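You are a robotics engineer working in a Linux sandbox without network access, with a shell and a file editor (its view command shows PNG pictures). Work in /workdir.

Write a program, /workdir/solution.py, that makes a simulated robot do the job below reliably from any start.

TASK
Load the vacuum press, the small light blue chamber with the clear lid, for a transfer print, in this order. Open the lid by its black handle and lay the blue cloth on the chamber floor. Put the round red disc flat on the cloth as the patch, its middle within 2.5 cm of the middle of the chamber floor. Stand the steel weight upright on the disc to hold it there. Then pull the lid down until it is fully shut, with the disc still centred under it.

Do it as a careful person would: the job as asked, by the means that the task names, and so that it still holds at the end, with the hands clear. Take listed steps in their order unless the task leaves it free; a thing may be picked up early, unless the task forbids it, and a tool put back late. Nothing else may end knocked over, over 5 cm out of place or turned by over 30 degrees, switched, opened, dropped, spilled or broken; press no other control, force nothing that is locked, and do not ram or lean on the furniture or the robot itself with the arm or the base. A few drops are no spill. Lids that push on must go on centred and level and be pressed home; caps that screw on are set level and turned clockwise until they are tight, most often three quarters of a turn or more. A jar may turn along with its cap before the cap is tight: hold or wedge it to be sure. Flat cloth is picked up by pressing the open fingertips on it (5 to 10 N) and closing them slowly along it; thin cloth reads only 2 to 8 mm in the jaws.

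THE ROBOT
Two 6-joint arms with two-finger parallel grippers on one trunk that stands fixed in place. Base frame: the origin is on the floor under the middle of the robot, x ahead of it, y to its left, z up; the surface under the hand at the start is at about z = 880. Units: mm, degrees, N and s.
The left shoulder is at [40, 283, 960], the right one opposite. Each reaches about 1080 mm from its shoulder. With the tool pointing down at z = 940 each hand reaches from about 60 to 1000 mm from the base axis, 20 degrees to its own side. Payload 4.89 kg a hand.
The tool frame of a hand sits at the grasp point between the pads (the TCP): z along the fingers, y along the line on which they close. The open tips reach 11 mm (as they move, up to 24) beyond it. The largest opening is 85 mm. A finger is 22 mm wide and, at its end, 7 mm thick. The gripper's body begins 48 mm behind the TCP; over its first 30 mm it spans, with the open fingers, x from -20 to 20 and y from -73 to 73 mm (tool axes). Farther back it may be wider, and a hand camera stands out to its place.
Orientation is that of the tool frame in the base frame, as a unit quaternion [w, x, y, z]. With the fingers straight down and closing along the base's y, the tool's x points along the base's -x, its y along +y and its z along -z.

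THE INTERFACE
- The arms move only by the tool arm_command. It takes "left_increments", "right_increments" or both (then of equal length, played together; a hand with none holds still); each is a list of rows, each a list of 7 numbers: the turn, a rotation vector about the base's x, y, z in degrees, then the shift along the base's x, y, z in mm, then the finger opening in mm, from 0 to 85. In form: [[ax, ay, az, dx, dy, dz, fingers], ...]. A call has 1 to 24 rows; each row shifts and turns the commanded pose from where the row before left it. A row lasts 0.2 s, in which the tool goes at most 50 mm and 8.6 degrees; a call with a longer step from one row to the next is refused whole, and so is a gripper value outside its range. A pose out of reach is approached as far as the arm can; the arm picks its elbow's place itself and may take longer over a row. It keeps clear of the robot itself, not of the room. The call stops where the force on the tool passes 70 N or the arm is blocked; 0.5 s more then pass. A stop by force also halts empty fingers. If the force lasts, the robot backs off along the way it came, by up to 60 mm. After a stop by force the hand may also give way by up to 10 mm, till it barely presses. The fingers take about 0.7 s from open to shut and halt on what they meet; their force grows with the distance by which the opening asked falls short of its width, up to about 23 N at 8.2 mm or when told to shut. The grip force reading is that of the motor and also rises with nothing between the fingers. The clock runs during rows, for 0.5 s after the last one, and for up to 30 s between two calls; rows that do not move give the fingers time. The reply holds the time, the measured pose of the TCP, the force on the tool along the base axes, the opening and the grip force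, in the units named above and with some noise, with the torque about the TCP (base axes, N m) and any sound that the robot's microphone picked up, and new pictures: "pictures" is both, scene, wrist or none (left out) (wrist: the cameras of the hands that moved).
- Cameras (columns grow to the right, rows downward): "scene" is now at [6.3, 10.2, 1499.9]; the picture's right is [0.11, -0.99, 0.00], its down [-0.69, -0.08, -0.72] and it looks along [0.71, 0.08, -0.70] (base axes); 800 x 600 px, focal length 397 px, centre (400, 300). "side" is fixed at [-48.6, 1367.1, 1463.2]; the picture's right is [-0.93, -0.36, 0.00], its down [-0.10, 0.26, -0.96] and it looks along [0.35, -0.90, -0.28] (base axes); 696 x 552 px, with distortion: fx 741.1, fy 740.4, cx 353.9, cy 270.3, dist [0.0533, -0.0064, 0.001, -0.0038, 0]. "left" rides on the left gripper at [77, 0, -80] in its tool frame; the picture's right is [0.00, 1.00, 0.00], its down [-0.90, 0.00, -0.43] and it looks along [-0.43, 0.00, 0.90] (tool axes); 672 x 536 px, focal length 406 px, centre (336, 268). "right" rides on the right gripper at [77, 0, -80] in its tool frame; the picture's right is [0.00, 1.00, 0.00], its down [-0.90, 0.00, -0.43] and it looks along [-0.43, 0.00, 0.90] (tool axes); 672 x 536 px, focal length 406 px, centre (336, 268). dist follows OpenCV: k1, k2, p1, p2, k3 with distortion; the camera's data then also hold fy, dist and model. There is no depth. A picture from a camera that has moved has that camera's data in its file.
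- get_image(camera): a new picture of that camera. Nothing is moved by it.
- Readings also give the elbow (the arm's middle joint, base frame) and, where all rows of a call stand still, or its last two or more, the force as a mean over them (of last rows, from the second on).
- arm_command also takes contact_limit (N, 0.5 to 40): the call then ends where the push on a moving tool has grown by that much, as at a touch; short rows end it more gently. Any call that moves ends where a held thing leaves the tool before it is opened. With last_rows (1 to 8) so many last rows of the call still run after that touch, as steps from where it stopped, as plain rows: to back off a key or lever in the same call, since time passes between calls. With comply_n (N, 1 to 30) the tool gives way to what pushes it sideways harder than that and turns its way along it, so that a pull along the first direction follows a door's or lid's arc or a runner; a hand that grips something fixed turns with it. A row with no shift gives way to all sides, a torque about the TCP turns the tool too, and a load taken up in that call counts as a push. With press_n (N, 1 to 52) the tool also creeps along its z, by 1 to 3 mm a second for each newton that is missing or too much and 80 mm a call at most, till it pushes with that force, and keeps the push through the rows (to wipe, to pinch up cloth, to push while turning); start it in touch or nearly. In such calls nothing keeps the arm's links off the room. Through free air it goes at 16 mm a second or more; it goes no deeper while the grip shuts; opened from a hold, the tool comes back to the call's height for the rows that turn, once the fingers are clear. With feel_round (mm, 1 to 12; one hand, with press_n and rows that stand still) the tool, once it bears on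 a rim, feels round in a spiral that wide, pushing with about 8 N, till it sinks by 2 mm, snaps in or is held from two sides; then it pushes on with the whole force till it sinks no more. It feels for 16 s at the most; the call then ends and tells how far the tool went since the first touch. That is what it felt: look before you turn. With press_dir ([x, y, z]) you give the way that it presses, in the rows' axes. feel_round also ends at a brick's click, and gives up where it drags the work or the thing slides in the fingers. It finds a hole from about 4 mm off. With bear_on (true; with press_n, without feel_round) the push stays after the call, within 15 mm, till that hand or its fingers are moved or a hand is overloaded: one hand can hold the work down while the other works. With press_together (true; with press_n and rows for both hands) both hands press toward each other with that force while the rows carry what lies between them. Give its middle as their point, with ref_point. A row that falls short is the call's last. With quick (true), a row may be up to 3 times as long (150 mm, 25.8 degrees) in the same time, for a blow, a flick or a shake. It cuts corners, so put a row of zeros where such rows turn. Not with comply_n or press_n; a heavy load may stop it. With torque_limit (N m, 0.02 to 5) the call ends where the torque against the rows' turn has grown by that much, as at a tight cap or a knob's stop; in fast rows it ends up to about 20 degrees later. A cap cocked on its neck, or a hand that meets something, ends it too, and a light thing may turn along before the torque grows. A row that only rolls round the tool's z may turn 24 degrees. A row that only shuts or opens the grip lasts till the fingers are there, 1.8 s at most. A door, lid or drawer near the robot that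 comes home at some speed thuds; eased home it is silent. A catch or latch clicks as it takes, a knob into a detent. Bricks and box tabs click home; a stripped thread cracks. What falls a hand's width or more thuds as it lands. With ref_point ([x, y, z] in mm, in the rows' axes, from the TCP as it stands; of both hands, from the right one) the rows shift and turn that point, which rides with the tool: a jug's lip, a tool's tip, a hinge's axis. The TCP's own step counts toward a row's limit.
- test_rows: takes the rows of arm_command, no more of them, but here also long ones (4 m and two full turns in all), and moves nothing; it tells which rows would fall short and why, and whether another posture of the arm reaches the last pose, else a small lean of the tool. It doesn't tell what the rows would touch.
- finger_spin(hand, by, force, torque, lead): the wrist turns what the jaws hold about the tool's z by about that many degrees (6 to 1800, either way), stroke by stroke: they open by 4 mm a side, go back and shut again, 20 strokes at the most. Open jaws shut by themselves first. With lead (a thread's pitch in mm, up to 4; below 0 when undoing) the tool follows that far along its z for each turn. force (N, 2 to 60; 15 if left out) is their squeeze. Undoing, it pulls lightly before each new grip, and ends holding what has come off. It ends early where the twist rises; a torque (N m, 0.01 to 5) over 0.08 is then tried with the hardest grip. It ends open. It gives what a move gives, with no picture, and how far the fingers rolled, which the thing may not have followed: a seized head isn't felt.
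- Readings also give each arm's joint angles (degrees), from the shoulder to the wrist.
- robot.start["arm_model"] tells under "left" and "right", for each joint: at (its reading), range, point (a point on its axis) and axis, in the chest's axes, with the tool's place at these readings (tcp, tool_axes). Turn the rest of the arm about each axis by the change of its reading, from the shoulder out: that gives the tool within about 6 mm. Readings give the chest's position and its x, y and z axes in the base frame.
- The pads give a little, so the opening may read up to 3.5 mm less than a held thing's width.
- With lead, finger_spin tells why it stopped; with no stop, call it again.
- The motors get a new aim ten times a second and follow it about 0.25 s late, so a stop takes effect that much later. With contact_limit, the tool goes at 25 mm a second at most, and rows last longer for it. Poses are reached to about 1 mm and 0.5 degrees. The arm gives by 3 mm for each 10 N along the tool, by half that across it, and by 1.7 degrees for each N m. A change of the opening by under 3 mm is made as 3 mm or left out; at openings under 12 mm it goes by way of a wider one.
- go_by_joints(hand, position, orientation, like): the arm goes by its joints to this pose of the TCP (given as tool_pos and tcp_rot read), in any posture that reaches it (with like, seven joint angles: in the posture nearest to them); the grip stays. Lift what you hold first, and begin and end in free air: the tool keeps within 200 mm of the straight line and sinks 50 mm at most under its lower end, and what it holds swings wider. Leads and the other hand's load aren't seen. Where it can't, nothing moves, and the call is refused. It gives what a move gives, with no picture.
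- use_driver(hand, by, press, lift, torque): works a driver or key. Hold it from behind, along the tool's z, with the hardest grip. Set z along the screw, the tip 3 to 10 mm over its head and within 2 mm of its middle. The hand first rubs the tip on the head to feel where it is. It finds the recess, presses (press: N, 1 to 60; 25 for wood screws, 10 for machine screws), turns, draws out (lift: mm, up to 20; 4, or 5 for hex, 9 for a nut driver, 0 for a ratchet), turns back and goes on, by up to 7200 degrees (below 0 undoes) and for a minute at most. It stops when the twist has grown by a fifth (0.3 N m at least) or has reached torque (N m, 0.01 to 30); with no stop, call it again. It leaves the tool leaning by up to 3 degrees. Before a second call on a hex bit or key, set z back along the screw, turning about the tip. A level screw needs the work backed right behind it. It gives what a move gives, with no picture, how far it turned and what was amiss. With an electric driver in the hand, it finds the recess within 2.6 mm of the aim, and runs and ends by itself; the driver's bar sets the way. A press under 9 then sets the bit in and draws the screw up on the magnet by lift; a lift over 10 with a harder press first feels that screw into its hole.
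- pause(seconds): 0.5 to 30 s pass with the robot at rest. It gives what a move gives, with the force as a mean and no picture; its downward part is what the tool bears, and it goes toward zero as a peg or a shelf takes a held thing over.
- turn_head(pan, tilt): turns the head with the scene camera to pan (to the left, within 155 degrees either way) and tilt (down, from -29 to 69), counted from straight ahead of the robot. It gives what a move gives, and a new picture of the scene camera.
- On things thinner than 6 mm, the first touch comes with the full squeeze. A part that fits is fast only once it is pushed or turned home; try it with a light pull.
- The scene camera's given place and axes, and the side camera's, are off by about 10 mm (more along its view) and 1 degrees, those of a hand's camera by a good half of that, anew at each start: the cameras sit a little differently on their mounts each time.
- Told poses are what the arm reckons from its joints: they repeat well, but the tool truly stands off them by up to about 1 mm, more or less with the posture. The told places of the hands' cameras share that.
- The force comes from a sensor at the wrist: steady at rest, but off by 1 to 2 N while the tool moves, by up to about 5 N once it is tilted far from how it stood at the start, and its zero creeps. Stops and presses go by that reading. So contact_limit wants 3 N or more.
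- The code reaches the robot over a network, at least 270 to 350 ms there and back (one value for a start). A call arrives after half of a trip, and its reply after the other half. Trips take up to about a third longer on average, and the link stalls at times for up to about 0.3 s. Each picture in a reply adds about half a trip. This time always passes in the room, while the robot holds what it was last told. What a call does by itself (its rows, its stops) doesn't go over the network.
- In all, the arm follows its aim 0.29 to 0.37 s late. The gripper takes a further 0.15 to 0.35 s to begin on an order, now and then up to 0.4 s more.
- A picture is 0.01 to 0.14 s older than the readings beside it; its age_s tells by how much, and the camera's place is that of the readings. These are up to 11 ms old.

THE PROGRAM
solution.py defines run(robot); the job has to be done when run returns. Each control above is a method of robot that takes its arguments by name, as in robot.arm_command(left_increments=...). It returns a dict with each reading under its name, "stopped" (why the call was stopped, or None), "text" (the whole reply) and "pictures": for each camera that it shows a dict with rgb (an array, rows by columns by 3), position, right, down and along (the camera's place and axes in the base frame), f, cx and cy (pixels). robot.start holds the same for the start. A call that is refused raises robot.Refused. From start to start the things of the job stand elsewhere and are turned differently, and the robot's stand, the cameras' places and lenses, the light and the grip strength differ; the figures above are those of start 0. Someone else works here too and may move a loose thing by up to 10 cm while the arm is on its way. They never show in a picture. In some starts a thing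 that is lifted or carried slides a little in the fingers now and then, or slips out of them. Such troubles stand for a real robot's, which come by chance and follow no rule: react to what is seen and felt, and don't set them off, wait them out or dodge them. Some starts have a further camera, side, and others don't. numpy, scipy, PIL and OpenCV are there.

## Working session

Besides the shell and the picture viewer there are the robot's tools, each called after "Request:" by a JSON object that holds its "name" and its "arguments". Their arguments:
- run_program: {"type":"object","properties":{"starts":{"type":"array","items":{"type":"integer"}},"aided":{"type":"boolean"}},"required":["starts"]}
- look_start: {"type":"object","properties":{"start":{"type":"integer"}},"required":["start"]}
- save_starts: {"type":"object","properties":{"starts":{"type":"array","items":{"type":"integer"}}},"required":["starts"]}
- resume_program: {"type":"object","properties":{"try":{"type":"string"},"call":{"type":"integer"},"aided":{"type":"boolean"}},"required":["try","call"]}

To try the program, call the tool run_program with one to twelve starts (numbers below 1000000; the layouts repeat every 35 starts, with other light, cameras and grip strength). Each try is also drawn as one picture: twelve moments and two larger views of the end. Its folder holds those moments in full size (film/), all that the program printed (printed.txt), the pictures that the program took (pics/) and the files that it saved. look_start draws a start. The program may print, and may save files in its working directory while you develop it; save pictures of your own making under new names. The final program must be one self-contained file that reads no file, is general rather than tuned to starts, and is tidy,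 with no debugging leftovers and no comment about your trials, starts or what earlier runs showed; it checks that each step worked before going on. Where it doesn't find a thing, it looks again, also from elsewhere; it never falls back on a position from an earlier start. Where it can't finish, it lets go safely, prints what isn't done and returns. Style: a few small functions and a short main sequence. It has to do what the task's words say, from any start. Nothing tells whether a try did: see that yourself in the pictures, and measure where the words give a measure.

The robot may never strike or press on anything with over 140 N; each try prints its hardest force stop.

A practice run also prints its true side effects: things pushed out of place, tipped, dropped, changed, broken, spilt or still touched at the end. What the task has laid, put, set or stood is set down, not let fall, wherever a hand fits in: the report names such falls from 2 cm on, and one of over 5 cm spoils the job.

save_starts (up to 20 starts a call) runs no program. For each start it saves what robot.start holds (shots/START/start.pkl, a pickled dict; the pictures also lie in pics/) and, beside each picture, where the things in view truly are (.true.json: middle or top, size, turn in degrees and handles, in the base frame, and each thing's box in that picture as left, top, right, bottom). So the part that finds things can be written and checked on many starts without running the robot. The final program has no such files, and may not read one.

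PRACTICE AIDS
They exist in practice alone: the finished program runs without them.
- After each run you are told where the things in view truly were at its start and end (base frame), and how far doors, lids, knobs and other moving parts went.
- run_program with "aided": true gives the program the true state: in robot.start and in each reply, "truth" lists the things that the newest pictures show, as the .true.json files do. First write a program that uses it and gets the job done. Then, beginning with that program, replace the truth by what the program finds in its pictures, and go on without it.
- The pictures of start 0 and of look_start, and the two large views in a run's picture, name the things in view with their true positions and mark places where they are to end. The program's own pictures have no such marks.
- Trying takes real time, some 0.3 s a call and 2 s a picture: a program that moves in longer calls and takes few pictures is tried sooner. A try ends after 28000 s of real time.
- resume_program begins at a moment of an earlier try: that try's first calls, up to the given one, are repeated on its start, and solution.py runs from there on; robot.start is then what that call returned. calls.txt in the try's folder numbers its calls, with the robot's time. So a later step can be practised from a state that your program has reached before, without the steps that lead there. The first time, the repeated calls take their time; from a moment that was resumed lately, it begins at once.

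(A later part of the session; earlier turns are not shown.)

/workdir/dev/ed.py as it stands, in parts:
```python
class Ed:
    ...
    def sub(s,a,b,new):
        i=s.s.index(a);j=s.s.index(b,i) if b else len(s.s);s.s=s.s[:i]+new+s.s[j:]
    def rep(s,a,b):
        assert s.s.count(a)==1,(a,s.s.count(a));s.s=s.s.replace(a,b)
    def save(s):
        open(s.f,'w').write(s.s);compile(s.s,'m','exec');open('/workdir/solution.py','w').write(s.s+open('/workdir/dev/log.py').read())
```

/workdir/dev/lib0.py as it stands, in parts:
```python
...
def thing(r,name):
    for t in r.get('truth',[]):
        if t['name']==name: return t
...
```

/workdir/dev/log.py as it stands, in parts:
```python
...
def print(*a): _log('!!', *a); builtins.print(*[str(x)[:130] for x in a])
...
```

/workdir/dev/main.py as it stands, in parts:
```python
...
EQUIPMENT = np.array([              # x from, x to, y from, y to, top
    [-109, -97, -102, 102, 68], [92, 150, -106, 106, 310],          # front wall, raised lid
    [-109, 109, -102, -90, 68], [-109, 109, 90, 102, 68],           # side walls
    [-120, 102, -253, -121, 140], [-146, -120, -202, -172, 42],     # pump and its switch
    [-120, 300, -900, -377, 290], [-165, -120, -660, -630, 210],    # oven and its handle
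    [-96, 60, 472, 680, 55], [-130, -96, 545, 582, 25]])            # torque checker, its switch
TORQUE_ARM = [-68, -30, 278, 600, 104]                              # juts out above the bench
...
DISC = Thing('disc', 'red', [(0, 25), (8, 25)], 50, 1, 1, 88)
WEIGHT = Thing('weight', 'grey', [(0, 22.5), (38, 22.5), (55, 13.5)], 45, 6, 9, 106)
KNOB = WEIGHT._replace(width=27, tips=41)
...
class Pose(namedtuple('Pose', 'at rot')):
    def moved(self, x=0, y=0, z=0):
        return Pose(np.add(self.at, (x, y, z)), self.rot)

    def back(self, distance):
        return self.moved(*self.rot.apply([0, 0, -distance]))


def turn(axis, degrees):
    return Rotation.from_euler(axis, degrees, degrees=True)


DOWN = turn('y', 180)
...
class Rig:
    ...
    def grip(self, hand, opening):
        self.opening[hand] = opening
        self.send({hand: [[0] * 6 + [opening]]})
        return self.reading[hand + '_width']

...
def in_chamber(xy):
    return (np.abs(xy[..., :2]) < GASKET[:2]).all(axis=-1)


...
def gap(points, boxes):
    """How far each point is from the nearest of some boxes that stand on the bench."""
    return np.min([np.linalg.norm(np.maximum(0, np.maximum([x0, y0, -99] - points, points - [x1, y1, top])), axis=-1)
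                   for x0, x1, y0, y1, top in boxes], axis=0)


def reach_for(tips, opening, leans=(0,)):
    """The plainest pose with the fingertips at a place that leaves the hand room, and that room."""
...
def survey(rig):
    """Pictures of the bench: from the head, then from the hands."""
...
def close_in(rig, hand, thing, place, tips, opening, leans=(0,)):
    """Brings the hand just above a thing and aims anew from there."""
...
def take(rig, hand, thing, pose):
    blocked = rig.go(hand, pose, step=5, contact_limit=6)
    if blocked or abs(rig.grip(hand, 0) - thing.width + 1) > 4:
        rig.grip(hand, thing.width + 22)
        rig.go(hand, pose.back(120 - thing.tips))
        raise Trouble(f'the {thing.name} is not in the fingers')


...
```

```bash
cd /workdir && wc -l dev/main.py && sed -n 1,330p dev/main.py
```

```text
600 dev/main.py
"""Loads the vacuum press: lid up, cloth in, disc on the cloth, weight on the disc, lid down.

Places are in mm in the press's frame, which is found by the cameras: its origin is the middle
of the chamber floor, x points to the hinge, y to the left and z up.
"""
from collections import namedtuple
from itertools import product

import cv2
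import numpy as np
from scipy import ndimage, optimize
from scipy.spatial.transform import Rotation

BENCH = -20                         # the bench top
LANE = -220                         # x of the free strip of bench in front of the equipment
GASKET = (103, 95.5, 66.5)          # half length, half width and height of the black gasket
HINGE = np.array([113, 0, 82])
HANDLE = np.array([-198, 0, 36])    # from the hinge, with the lid shut
LID_OPEN = 84
EQUIPMENT = np.array([              # x from, x to, y from, y to, top
    [-109, -97, -102, 102, 68], [92, 150, -106, 106, 310],          # front wall, raised lid
    [-109, 109, -102, -90, 68], [-109, 109, 90, 102, 68],           # side walls
    [-120, 102, -253, -121, 140], [-146, -120, -202, -172, 42],     # pump and its switch
    [-120, 300, -900, -377, 290], [-165, -120, -660, -630, 210],    # oven and its handle
    [-96, 60, 472, 680, 55], [-130, -96, 545, 582, 25]])            # torque checker, its switch
TORQUE_ARM = [-68, -30, 278, 600, 104]                              # juts out above the bench
TURNING_PLACE = np.array([-140, 160, 300])      # where the left hand has room to turn on its side
PARKED = {'left': (-230, 220, 400), 'right': (-230, -400, 400)}

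# rings: heights and radii of its round edges; tips: how high the fingertips take it;
# seat: the height that it rests at in the chamber; over: the height that it crosses the wall at
Thing = namedtuple('Thing', 'name colour rings width tips seat over')
DISC = Thing('disc', 'red', [(0, 25), (8, 25)], 50, 1, 1, 88)
WEIGHT = Thing('weight', 'grey', [(0, 22.5), (38, 22.5), (55, 13.5)], 45, 6, 9, 106)
KNOB = WEIGHT._replace(width=27, tips=41)


class Trouble(Exception):
    """A step did not go as it should."""


class Pose(namedtuple('Pose', 'at rot')):
    def moved(self, x=0, y=0, z=0):
        return Pose(np.add(self.at, (x, y, z)), self.rot)

    def back(self, distance):
        return self.moved(*self.rot.apply([0, 0, -distance]))


def turn(axis, degrees):
    return Rotation.from_euler(axis, degrees, degrees=True)


DOWN = turn('y', 180)
OVER_CHAMBER = Pose((-40, 0, 180), DOWN)


# ---------------------------------------------------------------- moving

class Rig:
    """The robot's hands and cameras, in the press's frame."""

    def __init__(self, robot):
        self.robot, self.reading = robot, robot.start
        self.origin, self.axes = np.array([0, 0, 880.0 - BENCH]), Rotation.identity()
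        self.opening = {'left': 85, 'right': 85}
        self.mount_error = {}
        self.lid, self.disc = 0, None

    def shift_frame(self, place, yaw):
        self.origin = self.origin + self.axes.apply([place[0], place[1], 0])
        self.axes = self.axes * turn('z', yaw)

    def pose(self, hand):
        to_press = self.axes.inv()
        return Pose(to_press.apply(self.reading[hand + '_tool_pos'] - self.origin),
                    to_press * Rotation.from_quat(np.roll(self.reading[hand + '_tcp_rot'], -1)))

    def look(self, camera):
        picture = dict(self.robot.get_image(camera=camera)['pictures'][camera])
        to_press = self.axes.inv()
        picture['axes'] = to_press.apply([picture[k] for k in ('right', 'down', 'along')])
        picture['position'] = (to_press.apply(picture['position'] - self.origin)
                               + self.mount_error.get(camera, np.zeros(3)) @ picture['axes'])
        return picture

    def send(self, rows, **options):
        """Plays rows for one hand or both; says whether a touch that was asked for ended them."""
        increments = {hand + '_increments': np.array(rows[hand], float).tolist() for hand in rows}
        self.reading = self.robot.arm_command(**increments, **options)
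        stopped = self.reading['stopped']
        if stopped and 'as much as was asked' not in stopped:
            raise Trouble(stopped)
        return bool(stopped)

    def move(self, paths, step=40, opening=None, **options):
        """Takes each hand through its poses, in rows of at most `step` mm, or till it touches."""
        if opening is not None:
            self.opening.update(dict.fromkeys(paths, opening))
        now, rows, ends = [self.pose(hand) for hand in paths], [], []
        for goals in zip(*paths.values()):
            turns = [np.degrees((b.rot * a.rot.inv()).as_rotvec()) for a, b in zip(now, goals)]
            shifts = np.array([np.subtract(b.at, a.at) for a, b in zip(now, goals)])
            count = 1 + int(max(np.linalg.norm(turns, axis=1).max() / 7, np.linalg.norm(shifts, axis=1).max() / step))
            row = np.c_[self.axes.apply(turns) / count, self.axes.apply(shifts) / count,
                        [self.opening[hand] for hand in paths]]
            rows += [row] * count
            ends += [[pose.at for pose in now] + shifts * (n + 1) / count for n in range(count)]
            now = goals
        for call in np.array_split(range(len(rows)), (len(rows) + 23) // 24):
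            if self.send(dict(zip(paths, np.swapaxes(rows, 0, 1)[:, call])), **options):
                return True
            for hand, end in zip(paths, ends[call[-1]]):
                if np.linalg.norm(self.pose(hand).at - end) > 8:
                    raise Trouble(f'the {hand} hand fell short')
        return False

    def go(self, hand, *poses, **options):
        return self.move({hand: poses}, **options)

    def grip(self, hand, opening):
        self.opening[hand] = opening
        self.send({hand: [[0] * 6 + [opening]]})
        return self.reading[hand + '_width']

    def travel(self, hand, goal, opening=85):
        """Takes an empty hand up and out to the free lane, along it and in to its goal."""
        def way_out(pose):
            if pose.rot.apply([0, 0, 1])[2] > -0.7:
                return [Pose(TURNING_PLACE, pose.rot), Pose(TURNING_PLACE, DOWN)]
            up = pose.moved(z=max(0, 150 - pose.at[2]))
            return [up, up.moved(x=min(0, LANE - up.at[0]))]

        now = self.pose(hand)
        if np.linalg.norm(now.at - goal.at) > 10 or (goal.rot * now.rot.inv()).magnitude() > 0.1:
            self.go(hand, *way_out(now), *reversed(way_out(goal)), goal, opening=opening)

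    def park(self, *hands):
        for hand in hands:
            self.travel(hand, Pose(PARKED[hand], DOWN))


# ---------------------------------------------------------------- seeing

def grid(centre, reach, step):
    spans = [np.arange(c - r, c + r + step / 2, step) for c, r in zip(centre, reach)]
    return np.stack(np.meshgrid(*spans, indexing='ij'), -1)


def channel(picture, colour):
    """How bright, red or blue each pixel is, whatever the exposure and the colour cast."""
    rgb = np.log(picture['rgb'].astype(np.float32) + 8)
    white = np.percentile(rgb[np.ptp(rgb, axis=2) < 0.35], 75, axis=0)
    r, g, b = np.moveaxis(np.float32(rgb - white), 2, 0)
    return {'grey': (r + g + b) / 3, 'red': np.maximum(r - np.maximum(g, b), 0.2), 'blue': b - r}[colour]


def sample(picture, image, xy, z):
    """The image's values at a 2-D array of places; nought where they are out of view."""
    rays = np.dstack([xy, np.broadcast_to(z, xy.shape[:2])]) - picture['position']
    right, down, along = np.moveaxis(rays @ picture['axes'].T, 2, 0)
    zoom = picture['f'] / np.maximum(along, 1)
    return cv2.remap(image, np.float32(picture['cx'] + zoom * right),
                     np.float32(picture['cy'] + zoom * down), cv2.INTER_LINEAR)


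def in_chamber(xy):
    return (np.abs(xy[..., :2]) < GASKET[:2]).all(axis=-1)


def ground(xy, thing):
    return np.where(in_chamber(xy), thing.seat, BENCH)


def gasket_line(x=0, y=0, yaw=0, percent=0):
    along, end = np.linspace(-1, 1, 100), np.ones(100)
    line = GASKET[0] * np.r_[along, along, end, -end] + 1j * GASKET[1] * np.r_[end, -end, along, along]
    line = line * (1 + percent / 100) * np.exp(1j * np.radians(yaw))
    return np.c_[line.real + x, line.imag + y]


def see_press(picture, centre=(0, 0), reach=(190, 190), yaws=(-2, 0, 2), sizes=range(-12, 13, 2)):
    """Where the press's origin seems to be and how it is turned, by the gasket's dark frame."""
    xy = grid(centre, reach, 2)
    view = sample(picture, channel(picture, 'grey'), xy, GASKET[2])
    dark = np.minimum(cv2.morphologyEx(view, cv2.MORPH_BLACKHAT, np.ones((7, 7))), 1)
    dark = cv2.GaussianBlur(dark, (0, 0), 1)

    def match(yaw, size):
        frame = np.zeros((161, 161), np.float32)
        np.add.at(frame, tuple(np.int32(gasket_line(0, 0, yaw, size).T / 2 + 80.5)), 1 / 400)
        score = cv2.filter2D(dark, -1, frame, borderType=cv2.BORDER_CONSTANT)
        return score.max(), *xy.reshape(-1, 2)[score.argmax()], yaw, size

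    def misfit(fit):
        return -ndimage.map_coordinates(dark, (gasket_line(*fit) - xy[0, 0]).T / 2, order=1).mean()

    rough = np.array(max(match(yaw, size) for yaw in yaws for size in sizes)[1:])
    fine = optimize.minimize(misfit, rough, method='Nelder-Mead',
                             options={'initial_simplex': np.vstack([rough, rough + 2 * np.eye(4)])})
    if -fine.fun < 0.5:
        raise Trouble('the press is not in sight')
    x, y, yaw, size = fine.x
    eye = picture['position']
    return eye + ([x, y, GASKET[2]] - eye) / (1 + size / 100) - [0, 0, GASKET[2]], yaw


def see_round(picture, thing, near=None, reach=130):
    """Where a thing's round edges fit the picture best, or None; anywhere on the bench, or near a place."""
    if near is None:
        step, rings, xy = 2, thing.rings, grid((-130, 0), (240, 780), 2)
    else:       # from above, only the topmost edges show
        step, rings, xy = 1, thing.rings[-2:], grid(near[:2], (reach + 30,) * 2, 1)
    image, floor, score = channel(picture, thing.colour), ground(xy, thing), 0
    for height, radius in rings:
        view = cv2.GaussianBlur(sample(picture, image, xy, floor + height), (0, 0), 0.3 + 1 / step)
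        slope = np.dstack(np.gradient(view, step)) @ [1, 1j]
        edges = slope ** 2 / (np.abs(slope) ** 2 + (0.008 if thing.colour == 'grey' else 0.03) ** 2)
        spokes = grid((0, 0), (30, 30), step) @ [1, 1j]
        band = np.exp(-0.5 * ((np.abs(spokes) - radius) / 1.2) ** 2)
        ring = band * np.exp(2j * np.angle(spokes)) / band.sum() * radius / np.sum(rings, axis=0)[1]
        for part in (np.real, np.imag):
            score = score + cv2.filter2D(part(edges).copy(), -1, part(ring).copy(), borderType=cv2.BORDER_CONSTANT)
    for colour in {'red', 'blue'} - {thing.colour}:
        score[sample(picture, channel(picture, colour), xy, floor + height) > 0.4] = 0
    score[(gap(np.dstack([xy, floor]), EQUIPMENT) < 18) | (xy[..., 0] < -345)] = 0
    best = np.unravel_index(score.argmax(), score.shape)
    see_round.score = score[best]
    return np.append(xy[best], floor[best]) if score[best] > 0.42 else None


def cloth_points(picture):
    """The places on the bench that the cloth covers."""
    xy = grid((-240, 0), (128, 450), 1)
    blue = sample(picture, channel(picture, 'blue'), xy, BENCH + 2) > 0.25
    bright = sample(picture, channel(picture, 'grey'), xy, BENCH + 2) > -0.9
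    patches, count = ndimage.label(ndimage.binary_opening(blue & bright, iterations=2))
    if not count:
        raise Trouble('the cloth is not in sight')
    return xy[patches == 1 + np.bincount(patches.ravel())[1:].argmax()]


def see_lid(picture, about):
    """How far the lid is open, by where the near half of its black handle is on its arc."""
    angles = about + np.arange(-20, 20, 0.25)
    bars = HINGE + turn('y', angles[:, None]).apply(HANDLE)[:, None] + np.outer(np.arange(4, 45, 4), [0, 1, 0])
    across = np.cross(bars - picture['position'], [0, 1, 0])
    across *= 9 / np.linalg.norm(across, axis=2, keepdims=True)
    grey = channel(picture, 'grey')
    left, middle, right = (sample(picture, grey, p[..., :2], p[..., 2]) for p in (bars - across, bars, bars + across))
    score = ndimage.gaussian_filter1d(np.clip(np.minimum(left, right) - middle, 0, 1).mean(axis=1), 3)
    score[angles < -6] = 0
    see_lid.score = score.max()
    return max(0, angles[score.argmax()]) if score.max() > 0.42 else None


# ---------------------------------------------------------------- the press and its lid

def locate_press(rig):
    """Finds the press, and by it how each camera sits on its mount."""
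    for pan in (15, -25, 50):
        rig.robot.turn_head(pan=pan, tilt=48)
        try:
            ahead = rig.axes.inv().apply([650, 0, 0] - rig.origin)
            rig.shift_frame(*see_press(rig.look('scene'), ahead[:2], (400, 700), range(-40, 41, 4), (-3, 0, 3)))
            break
        except Trouble:
            continue
    else:
        raise Trouble('the press is not in sight')
    rig.mount_error = {}
    rig.park('left')
    rig.travel('right', Pose((-90, 0, 220), DOWN))
    views = [('right', rig.look('right'))]
    rig.park('right')
    views.append(('scene', rig.look('scene')))
    for side in (1, -1):    # from opposite sides the mount's error cancels
        rig.go('left', Pose((-60, 0, 220), DOWN), Pose((-20, 30 * side, 200), turn('z', -90 * side) * DOWN))
        views.append(('left', rig.look('left')))
    places, yaws = zip(*(see_press(picture) for _, picture in views))
    origin = np.mean(places[2:], axis=0) * [1, 1, 0]
    for (camera, picture), place in zip(views, places):
        rig.mount_error[camera] = picture['axes'] @ (origin - place)
    rig.shift_frame(origin, np.mean(yaws))


def at_handle(angle, lift=0, aside=0):
    """The left hand on the handle, from the side so that the wrist stays under the shelf;
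    or lifted off it and drawn aside."""
    pitch = angle * 6 / 7 - 35
    holding = turn('y', pitch) * turn('x', -67) * turn('z', 90) * DOWN
    bar = Pose(HINGE + turn('y', angle).apply(HANDLE) + [0, aside - 11, 0], holding)
    rot = (turn('z', lift / 12 + aside / 8) * turn('y', pitch * (1 - lift / 80))
           * turn('x', -67 - lift / 5) * turn('z', 90) * DOWN)
    return Pose(bar.back(9).at + turn('y', pitch).apply([0, 0, lift]), rot)


def held_lid_angle(rig):
    x, _, z = rig.pose('left').back(-9).at - HINGE
    return np.degrees(np.arctan2(z, -x) - np.arctan2(HANDLE[2], -HANDLE[0]))


def check_lid(rig):
    """Looks at the handle from beside the lid and corrects the angle that it is believed to have."""
    for guess in (rig.lid, 0, 28, 56, LID_OPEN):
        rig.travel('left', at_handle(guess, 32, 150), opening=26)
        angle = see_lid(rig.look('left'), guess)
        if angle is not None:
            rig.lid = rig.lid if abs(angle - rig.lid) < 3 else angle
            return
    raise Trouble("the lid's handle is not in sight")


def swing_lid(rig, goal):
    rig.park('right')
    check_lid(rig)
    try:
        if (rig.go('left', at_handle(rig.lid, 32), step=10, opening=26, contact_limit=12)
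                or rig.go('left', at_handle(rig.lid), step=5, contact_limit=12)
                or not 8 < rig.grip('left', 0) < 16):
            raise Trouble('the handle is not in the fingers')
        rig.go('left', *map(at_handle, np.linspace(rig.lid, max(goal, 3), 24)[1:]))
        pressed = goal == 0 and rig.go('left', at_handle(-3), step=1.5, contact_limit=15)
        if goal == 0 and (not pressed or held_lid_angle(rig) > 0.8):
            raise Trouble('the lid does not come down on its gasket')
    finally:
        if rig.opening['left'] == 0:
            rig.lid = max(0, held_lid_angle(rig))
            rig.grip('left', 26)
        rig.go('left', at_handle(rig.lid, 32, max(0, rig.pose('left').at[1])), step=8)
```

```bash
cd /workdir && sed -n 330,800p dev/main.py
```

```text
        rig.go('left', at_handle(rig.lid, 32, max(0, rig.pose('left').at[1])), step=8)
        rig.go('left', at_handle(rig.lid, 32, 150), step=25)
    check_lid(rig)
    if abs(rig.lid - goal) > 3:
        raise Trouble(f'the lid stands at {rig.lid:.0f} degrees')


def open_lid(rig):
    swing_lid(rig, LID_OPEN)


def look_inside(rig):
    rig.park('right')
    rig.travel('left', OVER_CHAMBER)
    return rig.look('left')


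# ---------------------------------------------------------------- the cloth

def near_corner(points, yaw, side):
    return points[np.argmax(points @ turn('z', yaw).apply([-1, side, 0])[:2])]


def pinch(rig, hand, pose):
    """Presses the fingertips on the cloth and closes them slowly along it."""
    rig.go(hand, pose.moved(z=10), opening=22)
    rig.go(hand, pose.moved(z=-15), step=5, contact_limit=4)
    rig.send({hand: [[0] * 6 + [w] for w in (22, 22, 17.6, 13.2, 8.8, 4.4, 0, 0, 0, 0)]}, press_n=7)
    rig.opening[hand] = 0
    if rig.reading[hand + '_width'] < 1.2:
        raise Trouble(f'the {hand} hand has not caught the cloth')


def lay_cloth(rig):
    """Takes the cloth by its near corners and draws it in over the front wall, so that it lands spread."""
    rig.travel('left', Pose((-260, 0, 280), DOWN))
    points = cloth_points(rig.look('left'))
    yaw = (cv2.minAreaRect(np.float32(points))[2] + 45) % 90 - 45
    frame, across = turn('z', yaw), turn('z', -90) * DOWN
    corners = {side: near_corner(points, yaw, side) for side in (1, -1)}
    left, right = (Pose(np.append(corners[side], BENCH + 25) + frame.apply([19, inset, 0]), frame * across)
                   for side, inset in ((1, -22), (-1, 44)))
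    rig.go('left', left.moved(y=130, z=200))
    rig.travel('right', right.moved(z=40))
    if np.linalg.norm(near_corner(cloth_points(rig.look('right')), yaw, -1) - corners[-1]) > 10:
        raise Trouble('the cloth has been moved')
    pinch(rig, 'right', right)
    rig.go('right', Pose(right.at + frame.apply([0, -10, 8]), frame * turn('x', 27) * across))
    rig.go('left', left.moved(y=20, z=90), opening=22)
    pinch(rig, 'left', left)
    apart = np.linalg.norm((rig.pose('left').at - rig.pose('right').at)[:2]) - 3

    def carry(*places, **options):
        rig.move({hand: [Pose((x, y - 58, z), turn('y', -pitch) * turn('x', roll) * across) for x, z, pitch in places]
                  for hand, y, roll in (('left', apart, -27), ('right', 0, 0))}, **options)

    carry((-280, 70, 0), (-190, 195, 10), step=25)
    carry((-100, 180, 15), (-30, 125, 22), step=15)
    carry((20, 97, 25), (55, 84, 27), step=10)
    carry(*[(55, 84, 27)] * 4, opening=18)
    carry((35, 130, 27), (-50, 220, 20), step=20)
    rig.go('right', Pose((LANE, -250, 330), across))
    rig.go('left', OVER_CHAMBER, opening=85)
    picture = look_inside(rig)
    blue = channel(picture, 'blue')
    middle = (sample(picture, blue, grid((0, 0), (30, 30), 2), 2) > 0.25).mean()
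    lay_cloth.middle = middle
    if middle < 0.95:
        raise Trouble('the cloth does not lie on the chamber floor')


# ---------------------------------------------------------------- the disc and the weight

def gap(points, boxes):
    """How far each point is from the nearest of some boxes that stand on the bench."""
    return np.min([np.linalg.norm(np.maximum(0, np.maximum([x0, y0, -99] - points, points - [x1, y1, top])), axis=-1)
                   for x0, x1, y0, y1, top in boxes], axis=0)


def reach_for(tips, opening, leans=(0,)):
    """The plainest pose with the fingertips at a place that leaves the hand room, and that room."""
    parts = [(-11, 11, opening / 2 + 8, 20), (-12, 12, opening / 2 + 27, -20),      # fingers
             (-20, 20, 64 + opening / 10, -48), (-40, 40, 40, -78), (-58, 100, 25, -62)]   # body, camera
    hand = np.vstack([np.mgrid[x0:x1:9j, -y:y:9j, z:z - 160:9j].reshape(3, -1).T for x0, x1, y, z in parts])
    choices = []
    for yaw, lean in product(range(-90, 91, 15), leans):
        rot = turn('z', yaw) * turn('y', -lean) * DOWN
        ahead = turn('z', yaw).apply([8, 0, 11]) * np.sin(np.radians(lean))
        pose = Pose(tips + ahead, rot).back(24 - opening ** 2 / 900)
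        room = gap(rot.apply(hand) + pose.at, [*EQUIPMENT, TORQUE_ARM]).min()
        choices.append((min(room, 25) - abs(yaw) / 15 - lean / 5, pose, room))
    return max(choices, key=lambda choice: choice[0])[1:]


def cramped(thing, place, room):
    return not in_chamber(place) and reach_for(place + [0, 0, thing.tips], thing.width + 22)[1] < room


def survey(rig):
    """Pictures of the bench: from the head, then from the hands."""
    rig.park('right', 'left')
    for pan in (15, -25, 50):
        rig.robot.turn_head(pan=pan, tilt=48)
        yield rig.look('scene')
    yield look_inside(rig)
    for hand, y in (('left', 60), ('left', 300), ('right', -200), ('right', -480)):
        rig.park('left' if hand == 'right' else 'right')
        rig.travel(hand, Pose((LANE, y, 300), DOWN))
        yield rig.look(hand)


def find(rig, thing):
    """The hand on the thing's side of the bench, brought above it, and the place that it sees it at."""
    for picture in survey(rig):
        place = see_round(picture, thing)
        if place is not None:
            hand, other = ('right', 'left') if place[1] < -110 else ('left', 'right')
            rig.park(other)
            above = Pose((min(place[0], -200), place[1], 160), DOWN)
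            rig.travel(hand, OVER_CHAMBER if in_chamber(place) else above)
            place = see_round(rig.look(hand), thing, place)
            if place is not None:
                return hand, place
    raise Trouble(f'the {thing.name} is not in sight')


def close_in(rig, hand, thing, place, tips, opening, leans=(0,)):
    """Brings the hand just above a thing and aims anew from there."""
    pose, room = reach_for(place + [0, 0, tips], opening, leans)
    if room < 3:
        raise Trouble(f'there is no room for the hand at the {thing.name}')
    rig.travel(hand, pose.back(120 - tips))
    rig.go(hand, pose.back((thing.rings[-1][0] - tips + 15) / -pose.rot.apply([0, 0, 1])[2]), opening=thing.width + 22)
    seen = see_round(rig.look(hand), thing, place, 40)
    if seen is None or np.linalg.norm(seen - place) > 10:
        rig.go(hand, pose.back(120 - tips))
        raise Trouble(f'the {thing.name} has been moved')
    return pose.moved(*(seen - place))


def take(rig, hand, thing, pose):
    blocked = rig.go(hand, pose, step=5, contact_limit=6)
    if blocked or abs(rig.grip(hand, 0) - thing.width + 1) > 4:
        rig.grip(hand, thing.width + 22)
        rig.go(hand, pose.back(120 - thing.tips))
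        raise Trouble(f'the {thing.name} is not in the fingers')


def set_down(rig, hand, thing, pose):
    """Lowers the held thing till it rests, lets go and draws back."""
    if not rig.go(hand, pose.moved(z=-12), step=2.5, contact_limit=3):
        raise Trouble(f'the {thing.name} has not touched down')
    rest = rig.pose(hand)
    rig.grip(hand, thing.width + 14)
    rig.go(hand, rest.back(70), step=20)
    return rest.at[2] - pose.at[2]


def bring_out(rig, hand, thing, place):
    """Brings a thing out from among the equipment, with a leaning hand if need be:
    the disc is slid under the fingertips, the weight is carried by its knob."""
    out = next((x for x in range(-20, -250, -10) if not cramped(thing, place + [x, 0, 0], 30)), LANE - place[0])
    if thing is DISC:
        pose = close_in(rig, hand, DISC, place, 8, 0, (0, 15, 30, 40))
        rig.grip(hand, 0)
        rig.go(hand, pose.moved(z=-5), step=2.5, contact_limit=3)
        rig.go(hand, rig.pose(hand).moved(x=out), step=10, press_n=6, press_dir=[0, 0, -1])
        rig.go(hand, rig.pose(hand).moved(z=40))
    else:
        pose = close_in(rig, hand, KNOB, place, KNOB.tips, KNOB.width + 22, (0, 15, 30, 45))
        take(rig, hand, KNOB, pose)
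        rig.go(hand, pose.moved(z=10), pose.moved(x=out, z=10), step=15)
        set_down(rig, hand, KNOB, pose.moved(x=out))


def put(rig, thing, goal):
    """Fetches a thing, carries it low except over the chamber's wall and sets it down at a place."""
    hand, place = find(rig, thing)
    if cramped(thing, place, 20):
        bring_out(rig, hand, thing, place)
        hand, place = find(rig, thing)
    pose = close_in(rig, hand, thing, place, thing.tips, thing.width + 22)
    pose = pose.moved(z=(2 * thing.width + 22) * 22 / 900)      # the fingertips reach further as they close
    take(rig, hand, thing, pose)

    def holding(x, y, z):
        return Pose((x, y, z + pose.at[2] - place[2]), DOWN)

    lifted, target = pose.moved(z=35), holding(*goal[:2], ground(np.array(goal), thing))
    ramp = [holding(LANE, 0, BENCH + 35), holding(-165, 0, thing.over)]
    if in_chamber(place) and in_chamber(target.at):
        way = []
    elif in_chamber(place):
        way = [pose.moved(z=thing.over - place[2]), *reversed(ramp)]
    else:
        way = [lifted.moved(x=min(0, LANE - lifted.at[0])), *ramp, holding(*goal[:2], thing.over)]
    rig.go(hand, lifted, *way, target.moved(z=35), step=35)
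    return set_down(rig, hand, thing, target)


def off_by(place, goal=(0, 0)):
    return np.inf if place is None else np.hypot(place[0] - goal[0], place[1] - goal[1])


def lay_disc(rig):
    put(rig, DISC, (0, 0))
    rig.disc = see_round(look_inside(rig), DISC, (0, 0))
    if off_by(rig.disc) > 10:
        raise Trouble('the disc is not in the middle')


def check_stack(rig):
    """The weight stands where the disc was seen, and the disc does not show anywhere else."""
    picture = look_inside(rig)
    disc, weight = see_round(picture, DISC, (0, 0)), see_round(picture, WEIGHT, (0, 0))
    rig.disc = rig.disc if disc is None else disc
    if off_by(rig.disc) > 16 or off_by(weight, rig.disc) > 8:
        raise Trouble('the weight does not stand on the disc in the middle')


def stand_weight(rig):
    if off_by(rig.disc) > 16:
        weight = see_round(look_inside(rig), WEIGHT, (0, 0))
        if weight is not None and in_chamber(weight):
            put(rig, WEIGHT, (LANE - 20, 150))
        lay_disc(rig)
    put(rig, WEIGHT, rig.disc)
    check_stack(rig)


def shut_lid(rig):
    swing_lid(rig, 0)


# ---------------------------------------------------------------- the job

def let_go(rig):
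    """Sets down in the lane whatever a hand still holds."""
    for hand in ('right', 'left'):
        if rig.opening[hand] == 0 and rig.grip(hand, 0) > 1.2:
            up = rig.pose(hand).moved(z=30)
            out = up.moved(x=min(0, LANE - up.at[0]))
            rig.go(hand, up, out, step=20)
            rig.go(hand, out.moved(z=BENCH + 20 - out.at[2]), step=5, contact_limit=3)
            rig.grip(hand, 70)
    rig.park('right', 'left')


def attempt(rig, step, tries=8):
    for _ in range(tries):
        try:
            step(rig)
            return True
        except (Trouble, rig.robot.Refused) as trouble:
            print(f'{step.__name__}: {trouble}')
        try:
            let_go(rig)
        except (Trouble, rig.robot.Refused) as trouble:
            print(f'letting go: {trouble}')
            break
    return False


def run(robot):
    rig = Rig(robot)
    steps = [locate_press, open_lid, lay_cloth, lay_disc, stand_weight, shut_lid, check_stack, let_go]
    for number, step in enumerate(steps):
        if not attempt(rig, step):
            print('Not done:', ', '.join(left.__name__ for left in steps[number:]))
            return
    print('The press is loaded and shut.')
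```

```bash
cd /workdir && cat dev/t4.py && cat dev/ed.py && cat dev/log.py && cat dev/t_res.py && cat lg.sh && cat dev/ds.py && ls runs shots | head -80
```

```text
from ds import *
for th,pl in ((KNOB,(-98,414)),(KNOB,(-133,427)),(KNOB,(-70,400)),(KNOB,(-50,350)),(KNOB,(-103,162)),(KNOB,(-20,140)),(KNOB,(-140,0)),(DISC,(-105,-293)),(DISC,(-152,-392)),(DISC,(-171,-150)),(DISC,(-173,-198)),(DISC,(-135,0)),(DISC,(-147,-250))):
    P=np.array([*pl,-20.]);th0=DISC if th is DISC else WEIGHT
    pose,room=reach_for(P+[0,0,8 if th is DISC else 41],0 if th is DISC else 49,(0,15,30,40) if th is DISC else (0,15,30,45))
    out=next((x for x in range(-20,-250,-10) if not cramped(th0,P+[x,0,0],30)),None)
    print(th.name,pl,'upright',round(reach_for(P+[0,0,th0.tips],th0.width+22)[1]),pose.at,(pose.rot*DOWN.inv()).as_euler('ZYX',degrees=True),round(room),pl[0]+out)
for pl in ((-70,0),(-60,20),(0,60),(-65,60),(60,0),(40,0)):
    print(pl,[ (round(r[1]),(r[0].rot*DOWN.inv()).as_euler('ZYX',degrees=True)[0].round()) for r in (reach_for(np.array([*pl,t.seat+t.tips]),t.width+22) for t in (DISC,WEIGHT))])
import t3
res={}
for p,w in t3.data:
    q=see_round(p,WEIGHT,None if p['cam']=='scene' else w);k=p['cam']+('C' if w[2]>30 else '')
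    res.setdefault(k,[]).append([*(q-w)[:2],see_round.score] if q is not None else [99,99,see_round.score])
np.set_printoptions(precision=2)
for k,v in res.items(): print(k,len(v),np.min(v,0),np.mean(v,0),np.max(v,0))
class Ed:
    def __init__(s,f='/workdir/dev/main.py'): s.f=f;s.s=open(f).read()
    def sub(s,a,b,new):
        i=s.s.index(a);j=s.s.index(b,i) if b else len(s.s);s.s=s.s[:i]+new+s.s[j:]
    def rep(s,a,b):
        assert s.s.count(a)==1,(a,s.s.count(a));s.s=s.s.replace(a,b)
    def save(s):
        open(s.f,'w').write(s.s);compile(s.s,'m','exec');open('/workdir/solution.py','w').write(s.s+open('/workdir/dev/log.py').read())


# ---- dev logging
import pickle, builtins
np.set_printoptions(precision=1, suppress=True, linewidth=220)
_G = globals()
_rig = [None]
_f = open('log.txt', 'w')
def _log(*a): builtins.print(*a, file=_f, flush=True)
def print(*a): _log('!!', *a); builtins.print(*[str(x)[:130] for x in a])
_last = {}
def _truth(r):
    rig = _rig[0]; out = []
    for t in r.get('truth', []):
        n = t['name']; o = None
        P = lambda p: rig.axes.inv().apply(np.array(p, float) - rig.origin)
        if n == 'vacuum chamber floor': o = f"F{P(t['top'])}"
        if n == 'vacuum chamber lid': o = f"lid {t['now']}"
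        if n == 'metal disc': o = f"D{P(t['centre'])} t{t['tilt']}"
        if n == 'test weight': o = f"W{P(t['centre'])} t{t['tilt']}"
        if n == 'lens cloth': o = f"C{P(t['centre'])} {P(t['own_corners']).round().astype(int).tolist()} top{t['top_z']-900} o{t['lies_open']}"
        if o and _last.get(n) != o: out.append(o); _last[n] = o
    return ' '.join(out)
class _Spy:
    def __init__(s, robot): s._r = robot; s.n = 0
    def __getattr__(s, k):
        f = getattr(s._r, k)
        if k not in ('arm_command', 'get_image', 'turn_head', 'pause'): return f
        def g(**kw):
            r = f(**kw); s.n += 1; rig = _rig[0]
            if k == 'arm_command':
                for h in ('left', 'right'):
                    if h + '_increments' in kw:
                        p = rig.axes.inv().apply(np.array(r[h + '_tool_pos']) - rig.origin)
                        o = ' '.join(f'{a[:5]}={b}' for a, b in kw.items() if 'incr' not in a)
                        st = r['stopped'] or ''
                        _log(f"  #{s.n} t{r['t']:.0f} {h[0]} n{len(kw[h + '_increments'])} {p} F{np.array(r[h + '_contact_force'])} w{r[h + '_width']}/{r[h + '_finger_force']} J{np.array(r[h + '_joint angles']).round().astype(int)[[0, 1, 3, 4, 5, 6]]} {o} {'TOUCH' if 'as much' in st else st[:100]}",
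                              [l for l in r['text'].split('\n') if 'sound' in l or 'short' in l or 'heard' in l] or '')
            elif k == 'get_image': _log(f"  #{s.n} img {kw['camera']}", _truth(r)); _rig[0].truth = r.get('truth')
            return r
        return g
_STEPS = 'locate_press open_lid lay_cloth lay_disc stand_weight shut_lid bring_out let_go check_stack'.split()
def _wrap(name):
    f = _G[name]
    def g(*a, **k):
        if name in _STEPS: _log('==', name)
        r = f(*a, **k)
        if name.startswith('see') or name in ('near_corner', 'set_down', 'held_lid_angle'): _log('    ', name, a[1].name if name == 'see_round' else '', r, {x: round(float(y), 2) for x, y in g.__dict__.items()} or '')
        if name == 'reach_for': _log('     reach', a[1:], r[0].at, r[0].rot.apply([100, 0, 0]), round(r[1]))
        if name == 'locate_press': _log('    ', a[0].origin, a[0].axes.as_rotvec(degrees=True), a[0].mount_error)
        return r
    g.__name__ = name; _G[name] = g
for _n in _STEPS + 'see_press see_round see_lid see_lying near_corner set_down held_lid_angle reach_for'.split():
    if _n in _G: _wrap(_n)
_init = Rig.__init__
def _i(self, robot): _init(self, robot); _rig[0] = self
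Rig.__init__ = _i
_look = Rig.look
def _l(self, camera):
    p = _look(self, camera)
    pickle.dump({**{k: p[k] for k in ('position', 'axes', 'f', 'cx', 'cy')}, 'png': cv2.imencode('.png', p['rgb'][..., ::-1])[1], 'cam': camera, 'truth': self.truth, 'origin': self.origin}, open(f'look_{self.robot.n:03d}.pkl', 'wb'))
    return p
Rig.look = _l
_run = run
def run(robot): _run(_Spy(robot))

def setup(robot, origin, me):
    robot = _Spy(robot); rig = Rig(robot); rig.origin = np.array(origin); rig.mount_error = {k: np.array(v) for k, v in me.items()}
    return rig
def run(robot):
    rig = setup(robot, [568.5, 157, 900], {'right': [-2.1, .3, 6.8], 'scene': [13.2, 1.5, 5.5], 'left': [-.6, -2.2, 18.]}); rig.opening['left'] = 0; rig.lid = 84
    _log(rig.pose('left').at); rig.look('left'); rig.look('scene')
    for i in range(8):
        rig.go('left', rig.pose('left').moved(z=-3), step=2.5, contact_limit=8); rig.look('left')
#!/bin/bash
# lg.sh run from-pattern nlines [before]
grep -m1 -B${4:-0} -A$3 -E "$2" runs/$1/log.txt | sed -E 's/ C\[[^o]*o[0-9.]+//; s/left hand out of reach, approached as far as the arm can//; s/ +/ /g' | cut -c1-${W:-190}
import sys,glob,pickle,cv2,numpy as np
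sys.path.insert(0,'/workdir/dev')
from main import *
np.set_printoptions(precision=1,suppress=True,linewidth=200)
def ld(f):
    p=pickle.load(open(f,'rb'));p['rgb']=cv2.imdecode(p['png'],1)[...,::-1].copy()
    p['T']={t['name']:t for t in p['truth'] or []};p['name']=f.split('/')[-2]+' '+f[-7:-4];return p
def L(run,n): return ld(f'/workdir/runs/{run}/look_{n:03d}.pkl')
def px(p,P):
    r=(np.array(P,float)-p['position'])@p['axes'].T;return np.array([p['cx'],p['cy']])+p['f']*r[...,:2]/r[...,2:]
def crop(p,P,mm=70,S=300):
    c=px(p,P);k=p['f']*mm/((np.array(P)-p['position'])@p['axes'][2]);M=np.array([[S/2/k,0,S/2-c[0]*S/2/k],[0,S/2/k,S/2-c[1]*S/2/k]])
    im=cv2.warpAffine(p['rgb'][...,::-1],M,(S,S),flags=cv2.INTER_CUBIC);cv2.putText(im,p['name'],(3,12),0,.4,(0,255,255),1,cv2.LINE_AA);return im
def sheet(ims,cols,out='/workdir/v/a.png'):
    ims=list(ims)
    while len(ims)%cols: ims.append(0*ims[0])
    cv2.imwrite(out,np.vstack([np.hstack(ims[i:i+cols]) for i in range(0,len(ims),cols)]))
def W(p): return np.array(p['T']['test weight']['centre'])-p['origin']
if __name__=='__main__':
    l=[('018_start5',n) for n in(85,88,97)]+[('018_start2',n) for n in(72,75,84,94,109)]+[('018_start3',111),('018_start28',131),('018_start11',81)]
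    ims=[]
    for r,n in l:
        try:p=L(r,n);ims.append(crop(p,W(p),55))
        except Exception as e:print(r,n,e)
    for r in('018_start3','018_start2','018_start4','018_start13'):
        fs=[p for p in map(ld,sorted(glob.glob(f'/workdir/runs/{r}/look_*.pkl'))) if 'test weight' in p['T'] and W(p)[2]>30 and abs(p['position'][1])<20]
        ims+=[crop(p,W(p),55) for p in fs[:2]]
    sheet(ims,5)
runs:
003_start0
004_start0
005_start0
005_start4
006_start0
006_start1
006_start4
007_start0
008_start0
009_start0
010_start0
011_start0
012_start0
012_start5
013_start0
014_start0
015_start0
016_start1
016_start2
016_start28
016_start3
016_start4
016_start9
017_start28
017_start3
018_start1
018_start11
018_start13
018_start2
018_start23
018_start25
018_start28
018_start29
018_start3
018_start31
018_start4
018_start5
019_start5

shots:
0
1
10
11
12
13
14
15
16
17
18
19
2
20
21
22
23
24
25
26
27
28
29
3
30
31
32
33
34
4
5
6
7
8
9
```

```bash
cd /workdir/dev && cat > e1.py <<'EOF'
from ed import Ed
e=Ed()
e.rep("""    [-109, -97, -102, 102, 68], [92, 150, -106, 106, 310],          # front wall, raised lid
    [-109, 109, -102, -90, 68], [-109, 109, 90, 102, 68],           # side walls""","""    [-109, -97, -102, 102, 67], [92, 150, -106, 106, 310],          # front wall, raised lid
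    [-109, 109, -102, -90, 67], [-109, 109, 90, 102, 67],           # side walls""")
e.rep("KNOB = WEIGHT._replace(width=27, tips=41)","KNOB = WEIGHT._replace(width=27, tips=40)")
e.sub("def reach_for(","def survey(",'''def reach_for(tips, width, leans=(0,)):
    """The plainest pose that leaves the hand room to close to a width with its fingertips at a place,
    and that room."""
    half = width / 2 + PLAY / 2
    parts = [(-11, 11, half + 8, 20), (-12, 12, half + 27, -20),                        # fingers
             (-20, 20, 64 + half / 5, -48), (-40, 40, 40, -78), (-58, 100, 25, -62)]    # body, camera
    hand = np.vstack([np.mgrid[x0:x1:9j, -y:y:9j, z:z - 160:9j].reshape(3, -1).T for x0, x1, y, z in parts])
    choices = []
    for yaw, lean in product(range(-90, 91, 15), leans):
        rot = turn('z', yaw) * turn('y', -lean) * DOWN
        ahead = turn('z', yaw).apply([8, 0, 11]) * np.sin(np.radians(lean))
        pose = Pose(tips + ahead, rot).back(24 - width ** 2 / 900)      # the tips reach further as they close
        room = gap(rot.apply(hand) + pose.at, [*EQUIPMENT, TORQUE_ARM]).min()
        choices.append(((room >= 3, min(room, 25) - abs(yaw) / 15 - lean / 5), pose, room))
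    return max(choices, key=lambda choice: choice[0])[1:]


def cramped(thing, place, room):
    return not in_chamber(place) and reach_for(place + [0, 0, thing.tips], thing.width)[1] < room


''')
e.rep("def close_in(rig, hand, thing, place, tips, opening, leans=(0,)):","def close_in(rig, hand, thing, place, tips, width, leans=(0,)):")
e.rep("reach_for(place + [0, 0, tips], opening, leans)","reach_for(place + [0, 0, tips], width, leans)")
e.rep("opening=thing.width + 22)\n    seen","opening=thing.width + PLAY)\n    seen")
e.rep("        rig.grip(hand, thing.width + 22)\n","        rig.grip(hand, thing.width + PLAY)\n")
e.rep("KNOB.tips, KNOB.width + 22, (0","KNOB.tips, KNOB.width, (0")
e.rep("""    pose = close_in(rig, hand, thing, place, thing.tips, thing.width + 22)
    pose = pose.moved(z=(2 * thing.width + 22) * 22 / 900)      # the fingertips reach further as they close
""","""    pose = close_in(rig, hand, thing, place, thing.tips, thing.width)
""")
e.rep("LID_OPEN = 84\n","LID_OPEN = 84\nPLAY = 22                           # how much wider than a thing the fingers open for it\n")
e.save()
EOF
python e1.py && cat > t4.py <<'EOF'
from ds import *
for th,pl in ((KNOB,(-98,414)),(KNOB,(-133,427)),(KNOB,(-70,400)),(KNOB,(-50,350)),(KNOB,(-103,162)),(KNOB,(-20,140)),(KNOB,(-140,0)),(DISC,(-105,-293)),(DISC,(-152,-392)),(DISC,(-171,-150)),(DISC,(-173,-198)),(DISC,(-135,0)),(DISC,(-147,-250))):
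    P=np.array([*pl,-20.]);th0=DISC if th is DISC else WEIGHT
    pose,room=reach_for(P+[0,0,8 if th is DISC else 40],0 if th is DISC else 27,(0,15,30,40) if th is DISC else (0,15,30,45))
    out=next((x for x in range(-20,-250,-10) if not cramped(th0,P+[x,0,0],30)),None)
    print(th.name,pl,'upright',round(reach_for(P+[0,0,th0.tips],th0.width)[1]),pose.at,(pose.rot*DOWN.inv()).as_euler('ZYX',degrees=True),round(room),pl[0]+out)
for pl in ((-70,0),(-60,20),(0,60),(-65,60),(60,0),(40,0),(30,30),(-40,-40)):
    print(pl,[ (round(r[1]),(r[0].rot*DOWN.inv()).as_euler('ZYX',degrees=True)[0].round()) for r in (reach_for(np.array([*pl,t.seat+t.tips]),t.width) for t in (DISC,WEIGHT))])
EOF
python t4.py
```

```text
weight (-98, 414) upright 0 [-105.6  414.    45.6] [  0. -30.   0.] 18 -158
weight (-133, 427) upright 7 [-136.9  427.    45.2] [  0. -15.   0.] 28 -173
weight (-70, 400) upright 0 [-70.  400.   43.2] [0. 0. 0.] 0 -160
weight (-50, 350) upright 0 [-50.  350.   43.2] [0. 0. 0.] 0 -160
weight (-103, 162) upright 5 [-103.   162.    43.2] [-45.   0.   0.] 27 -163
weight (-20, 140) upright 0 [-20.  140.   43.2] [-90.   0.   0.] 26 -180
weight (-140, 0) upright 3 [-140.     0.    43.2] [0. 0. 0.] 19 -200
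disc (-105, -293) upright 0 [-114.9 -295.7   13.5] [ 15. -40.   0.] 11 -205
disc (-152, -392) upright 0 [-160.  -392.    14.3] [  0. -30.   0.] 20 -212
disc (-171, -150) upright 0 [-177.9 -146.    14.3] [-30. -30.  -0.] 21 -231
disc (-173, -198) upright 0 [-177.1 -198.    14. ] [  0. -15.   0.] 15 -233
disc (-135, 0) upright 0 [-139.1    0.    14. ] [  0. -15.   0.] 14 -205
disc (-147, -250) upright 0 [-157.3 -250.    13.5] [  0. -40.   0.] 16 -217
(-70, 0) [(8, np.float64(0.0)), (15, np.float64(0.0))]
(-60, 20) [(4, np.float64(0.0)), (10, np.float64(0.0))]
(0, 60) [(11, np.float64(90.0)), (18, np.float64(-90.0))]
(-65, 60) [(0, np.float64(0.0)), (0, np.float64(0.0))]
(60, 0) [(0, np.float64(0.0)), (0, np.float64(0.0))]
(40, 0) [(0, np.float64(0.0)), (0, np.float64(0.0))]
(30, 30) [(0, np.float64(0.0)), (0, np.float64(0.0))]
(-40, -40) [(1, np.float64(0.0)), (0, np.float64(0.0))]
```

```bash
cd /workdir/dev && cat > e1.py <<'EOF'
from ed import Ed
e=Ed()
e.rep("""    pose = close_in(rig, hand, thing, place, thing.tips, thing.width)
""","""    inside = in_chamber(place)
    pose = close_in(rig, hand, thing, place, thing.tips, thing.width, (0, 10, 20) if inside else (0,))
""")
e.rep("""        return Pose((x, y, z + pose.at[2] - place[2]), DOWN)
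""","""        return Pose((x, y, z) + grasp, pose.rot if inside else DOWN)
""")
e.rep("""    take(rig, hand, thing, pose)

    def holding""","""    grasp = pose.at - place
    take(rig, hand, thing, pose)

    def holding""")
e.rep("    if in_chamber(place) and in_chamber(target.at):","    if inside and in_chamber(target.at):")
e.rep("    elif in_chamber(place):","    elif inside:")
e.rep("""    return pose.moved(*(seen - place))
""","""    return pose.moved(*(seen - place)), seen
""")
e.rep("    pose = close_in(rig, hand, thing, place, thing.tips","    pose, place = close_in(rig, hand, thing, place, thing.tips")
e.rep("pose = close_in(rig, hand, DISC","pose, _ = close_in(rig, hand, DISC")
e.rep("pose = close_in(rig, hand, KNOB","pose, _ = close_in(rig, hand, KNOB")
e.save()
EOF
python e1.py && cat >> t4.py <<'EOF'
print()
for pl in ((-70,0),(-60,20),(0,60),(-65,60),(60,0),(40,0),(30,30),(-40,-40),(-60,-50),(50,50)):
    print(pl,[ (round(r[1]),(r[0].rot*DOWN.inv()).as_euler('ZYX',degrees=True)[:2].round()) for r in (reach_for(np.array([*pl,t.seat+t.tips]),t.width,(0,10,20)) for t in (DISC,WEIGHT))])
EOF
python t4.py | tail -10
```

```text
(-70, 0) [(8, array([0., 0.])), (15, array([0., 0.]))]
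(-60, 20) [(4, array([0., 0.])), (10, array([0., 0.]))]
(0, 60) [(18, array([ 90., -10.])), (18, array([-90.,   0.]))]
(-65, 60) [(0, array([0., 0.])), (0, array([0., 0.]))]
(60, 0) [(3, array([  0., -20.])), (3, array([  0., -20.]))]
(40, 0) [(11, array([  0., -20.])), (17, array([  0., -20.]))]
(30, 30) [(13, array([ 45., -20.])), (14, array([ 45., -20.]))]
(-40, -40) [(1, array([0., 0.])), (0, array([0., 0.]))]
(-60, -50) [(0, array([0., 0.])), (0, array([0., 0.]))]
(50, 50) [(0, array([0., 0.])), (0, array([0., 0.]))]
```

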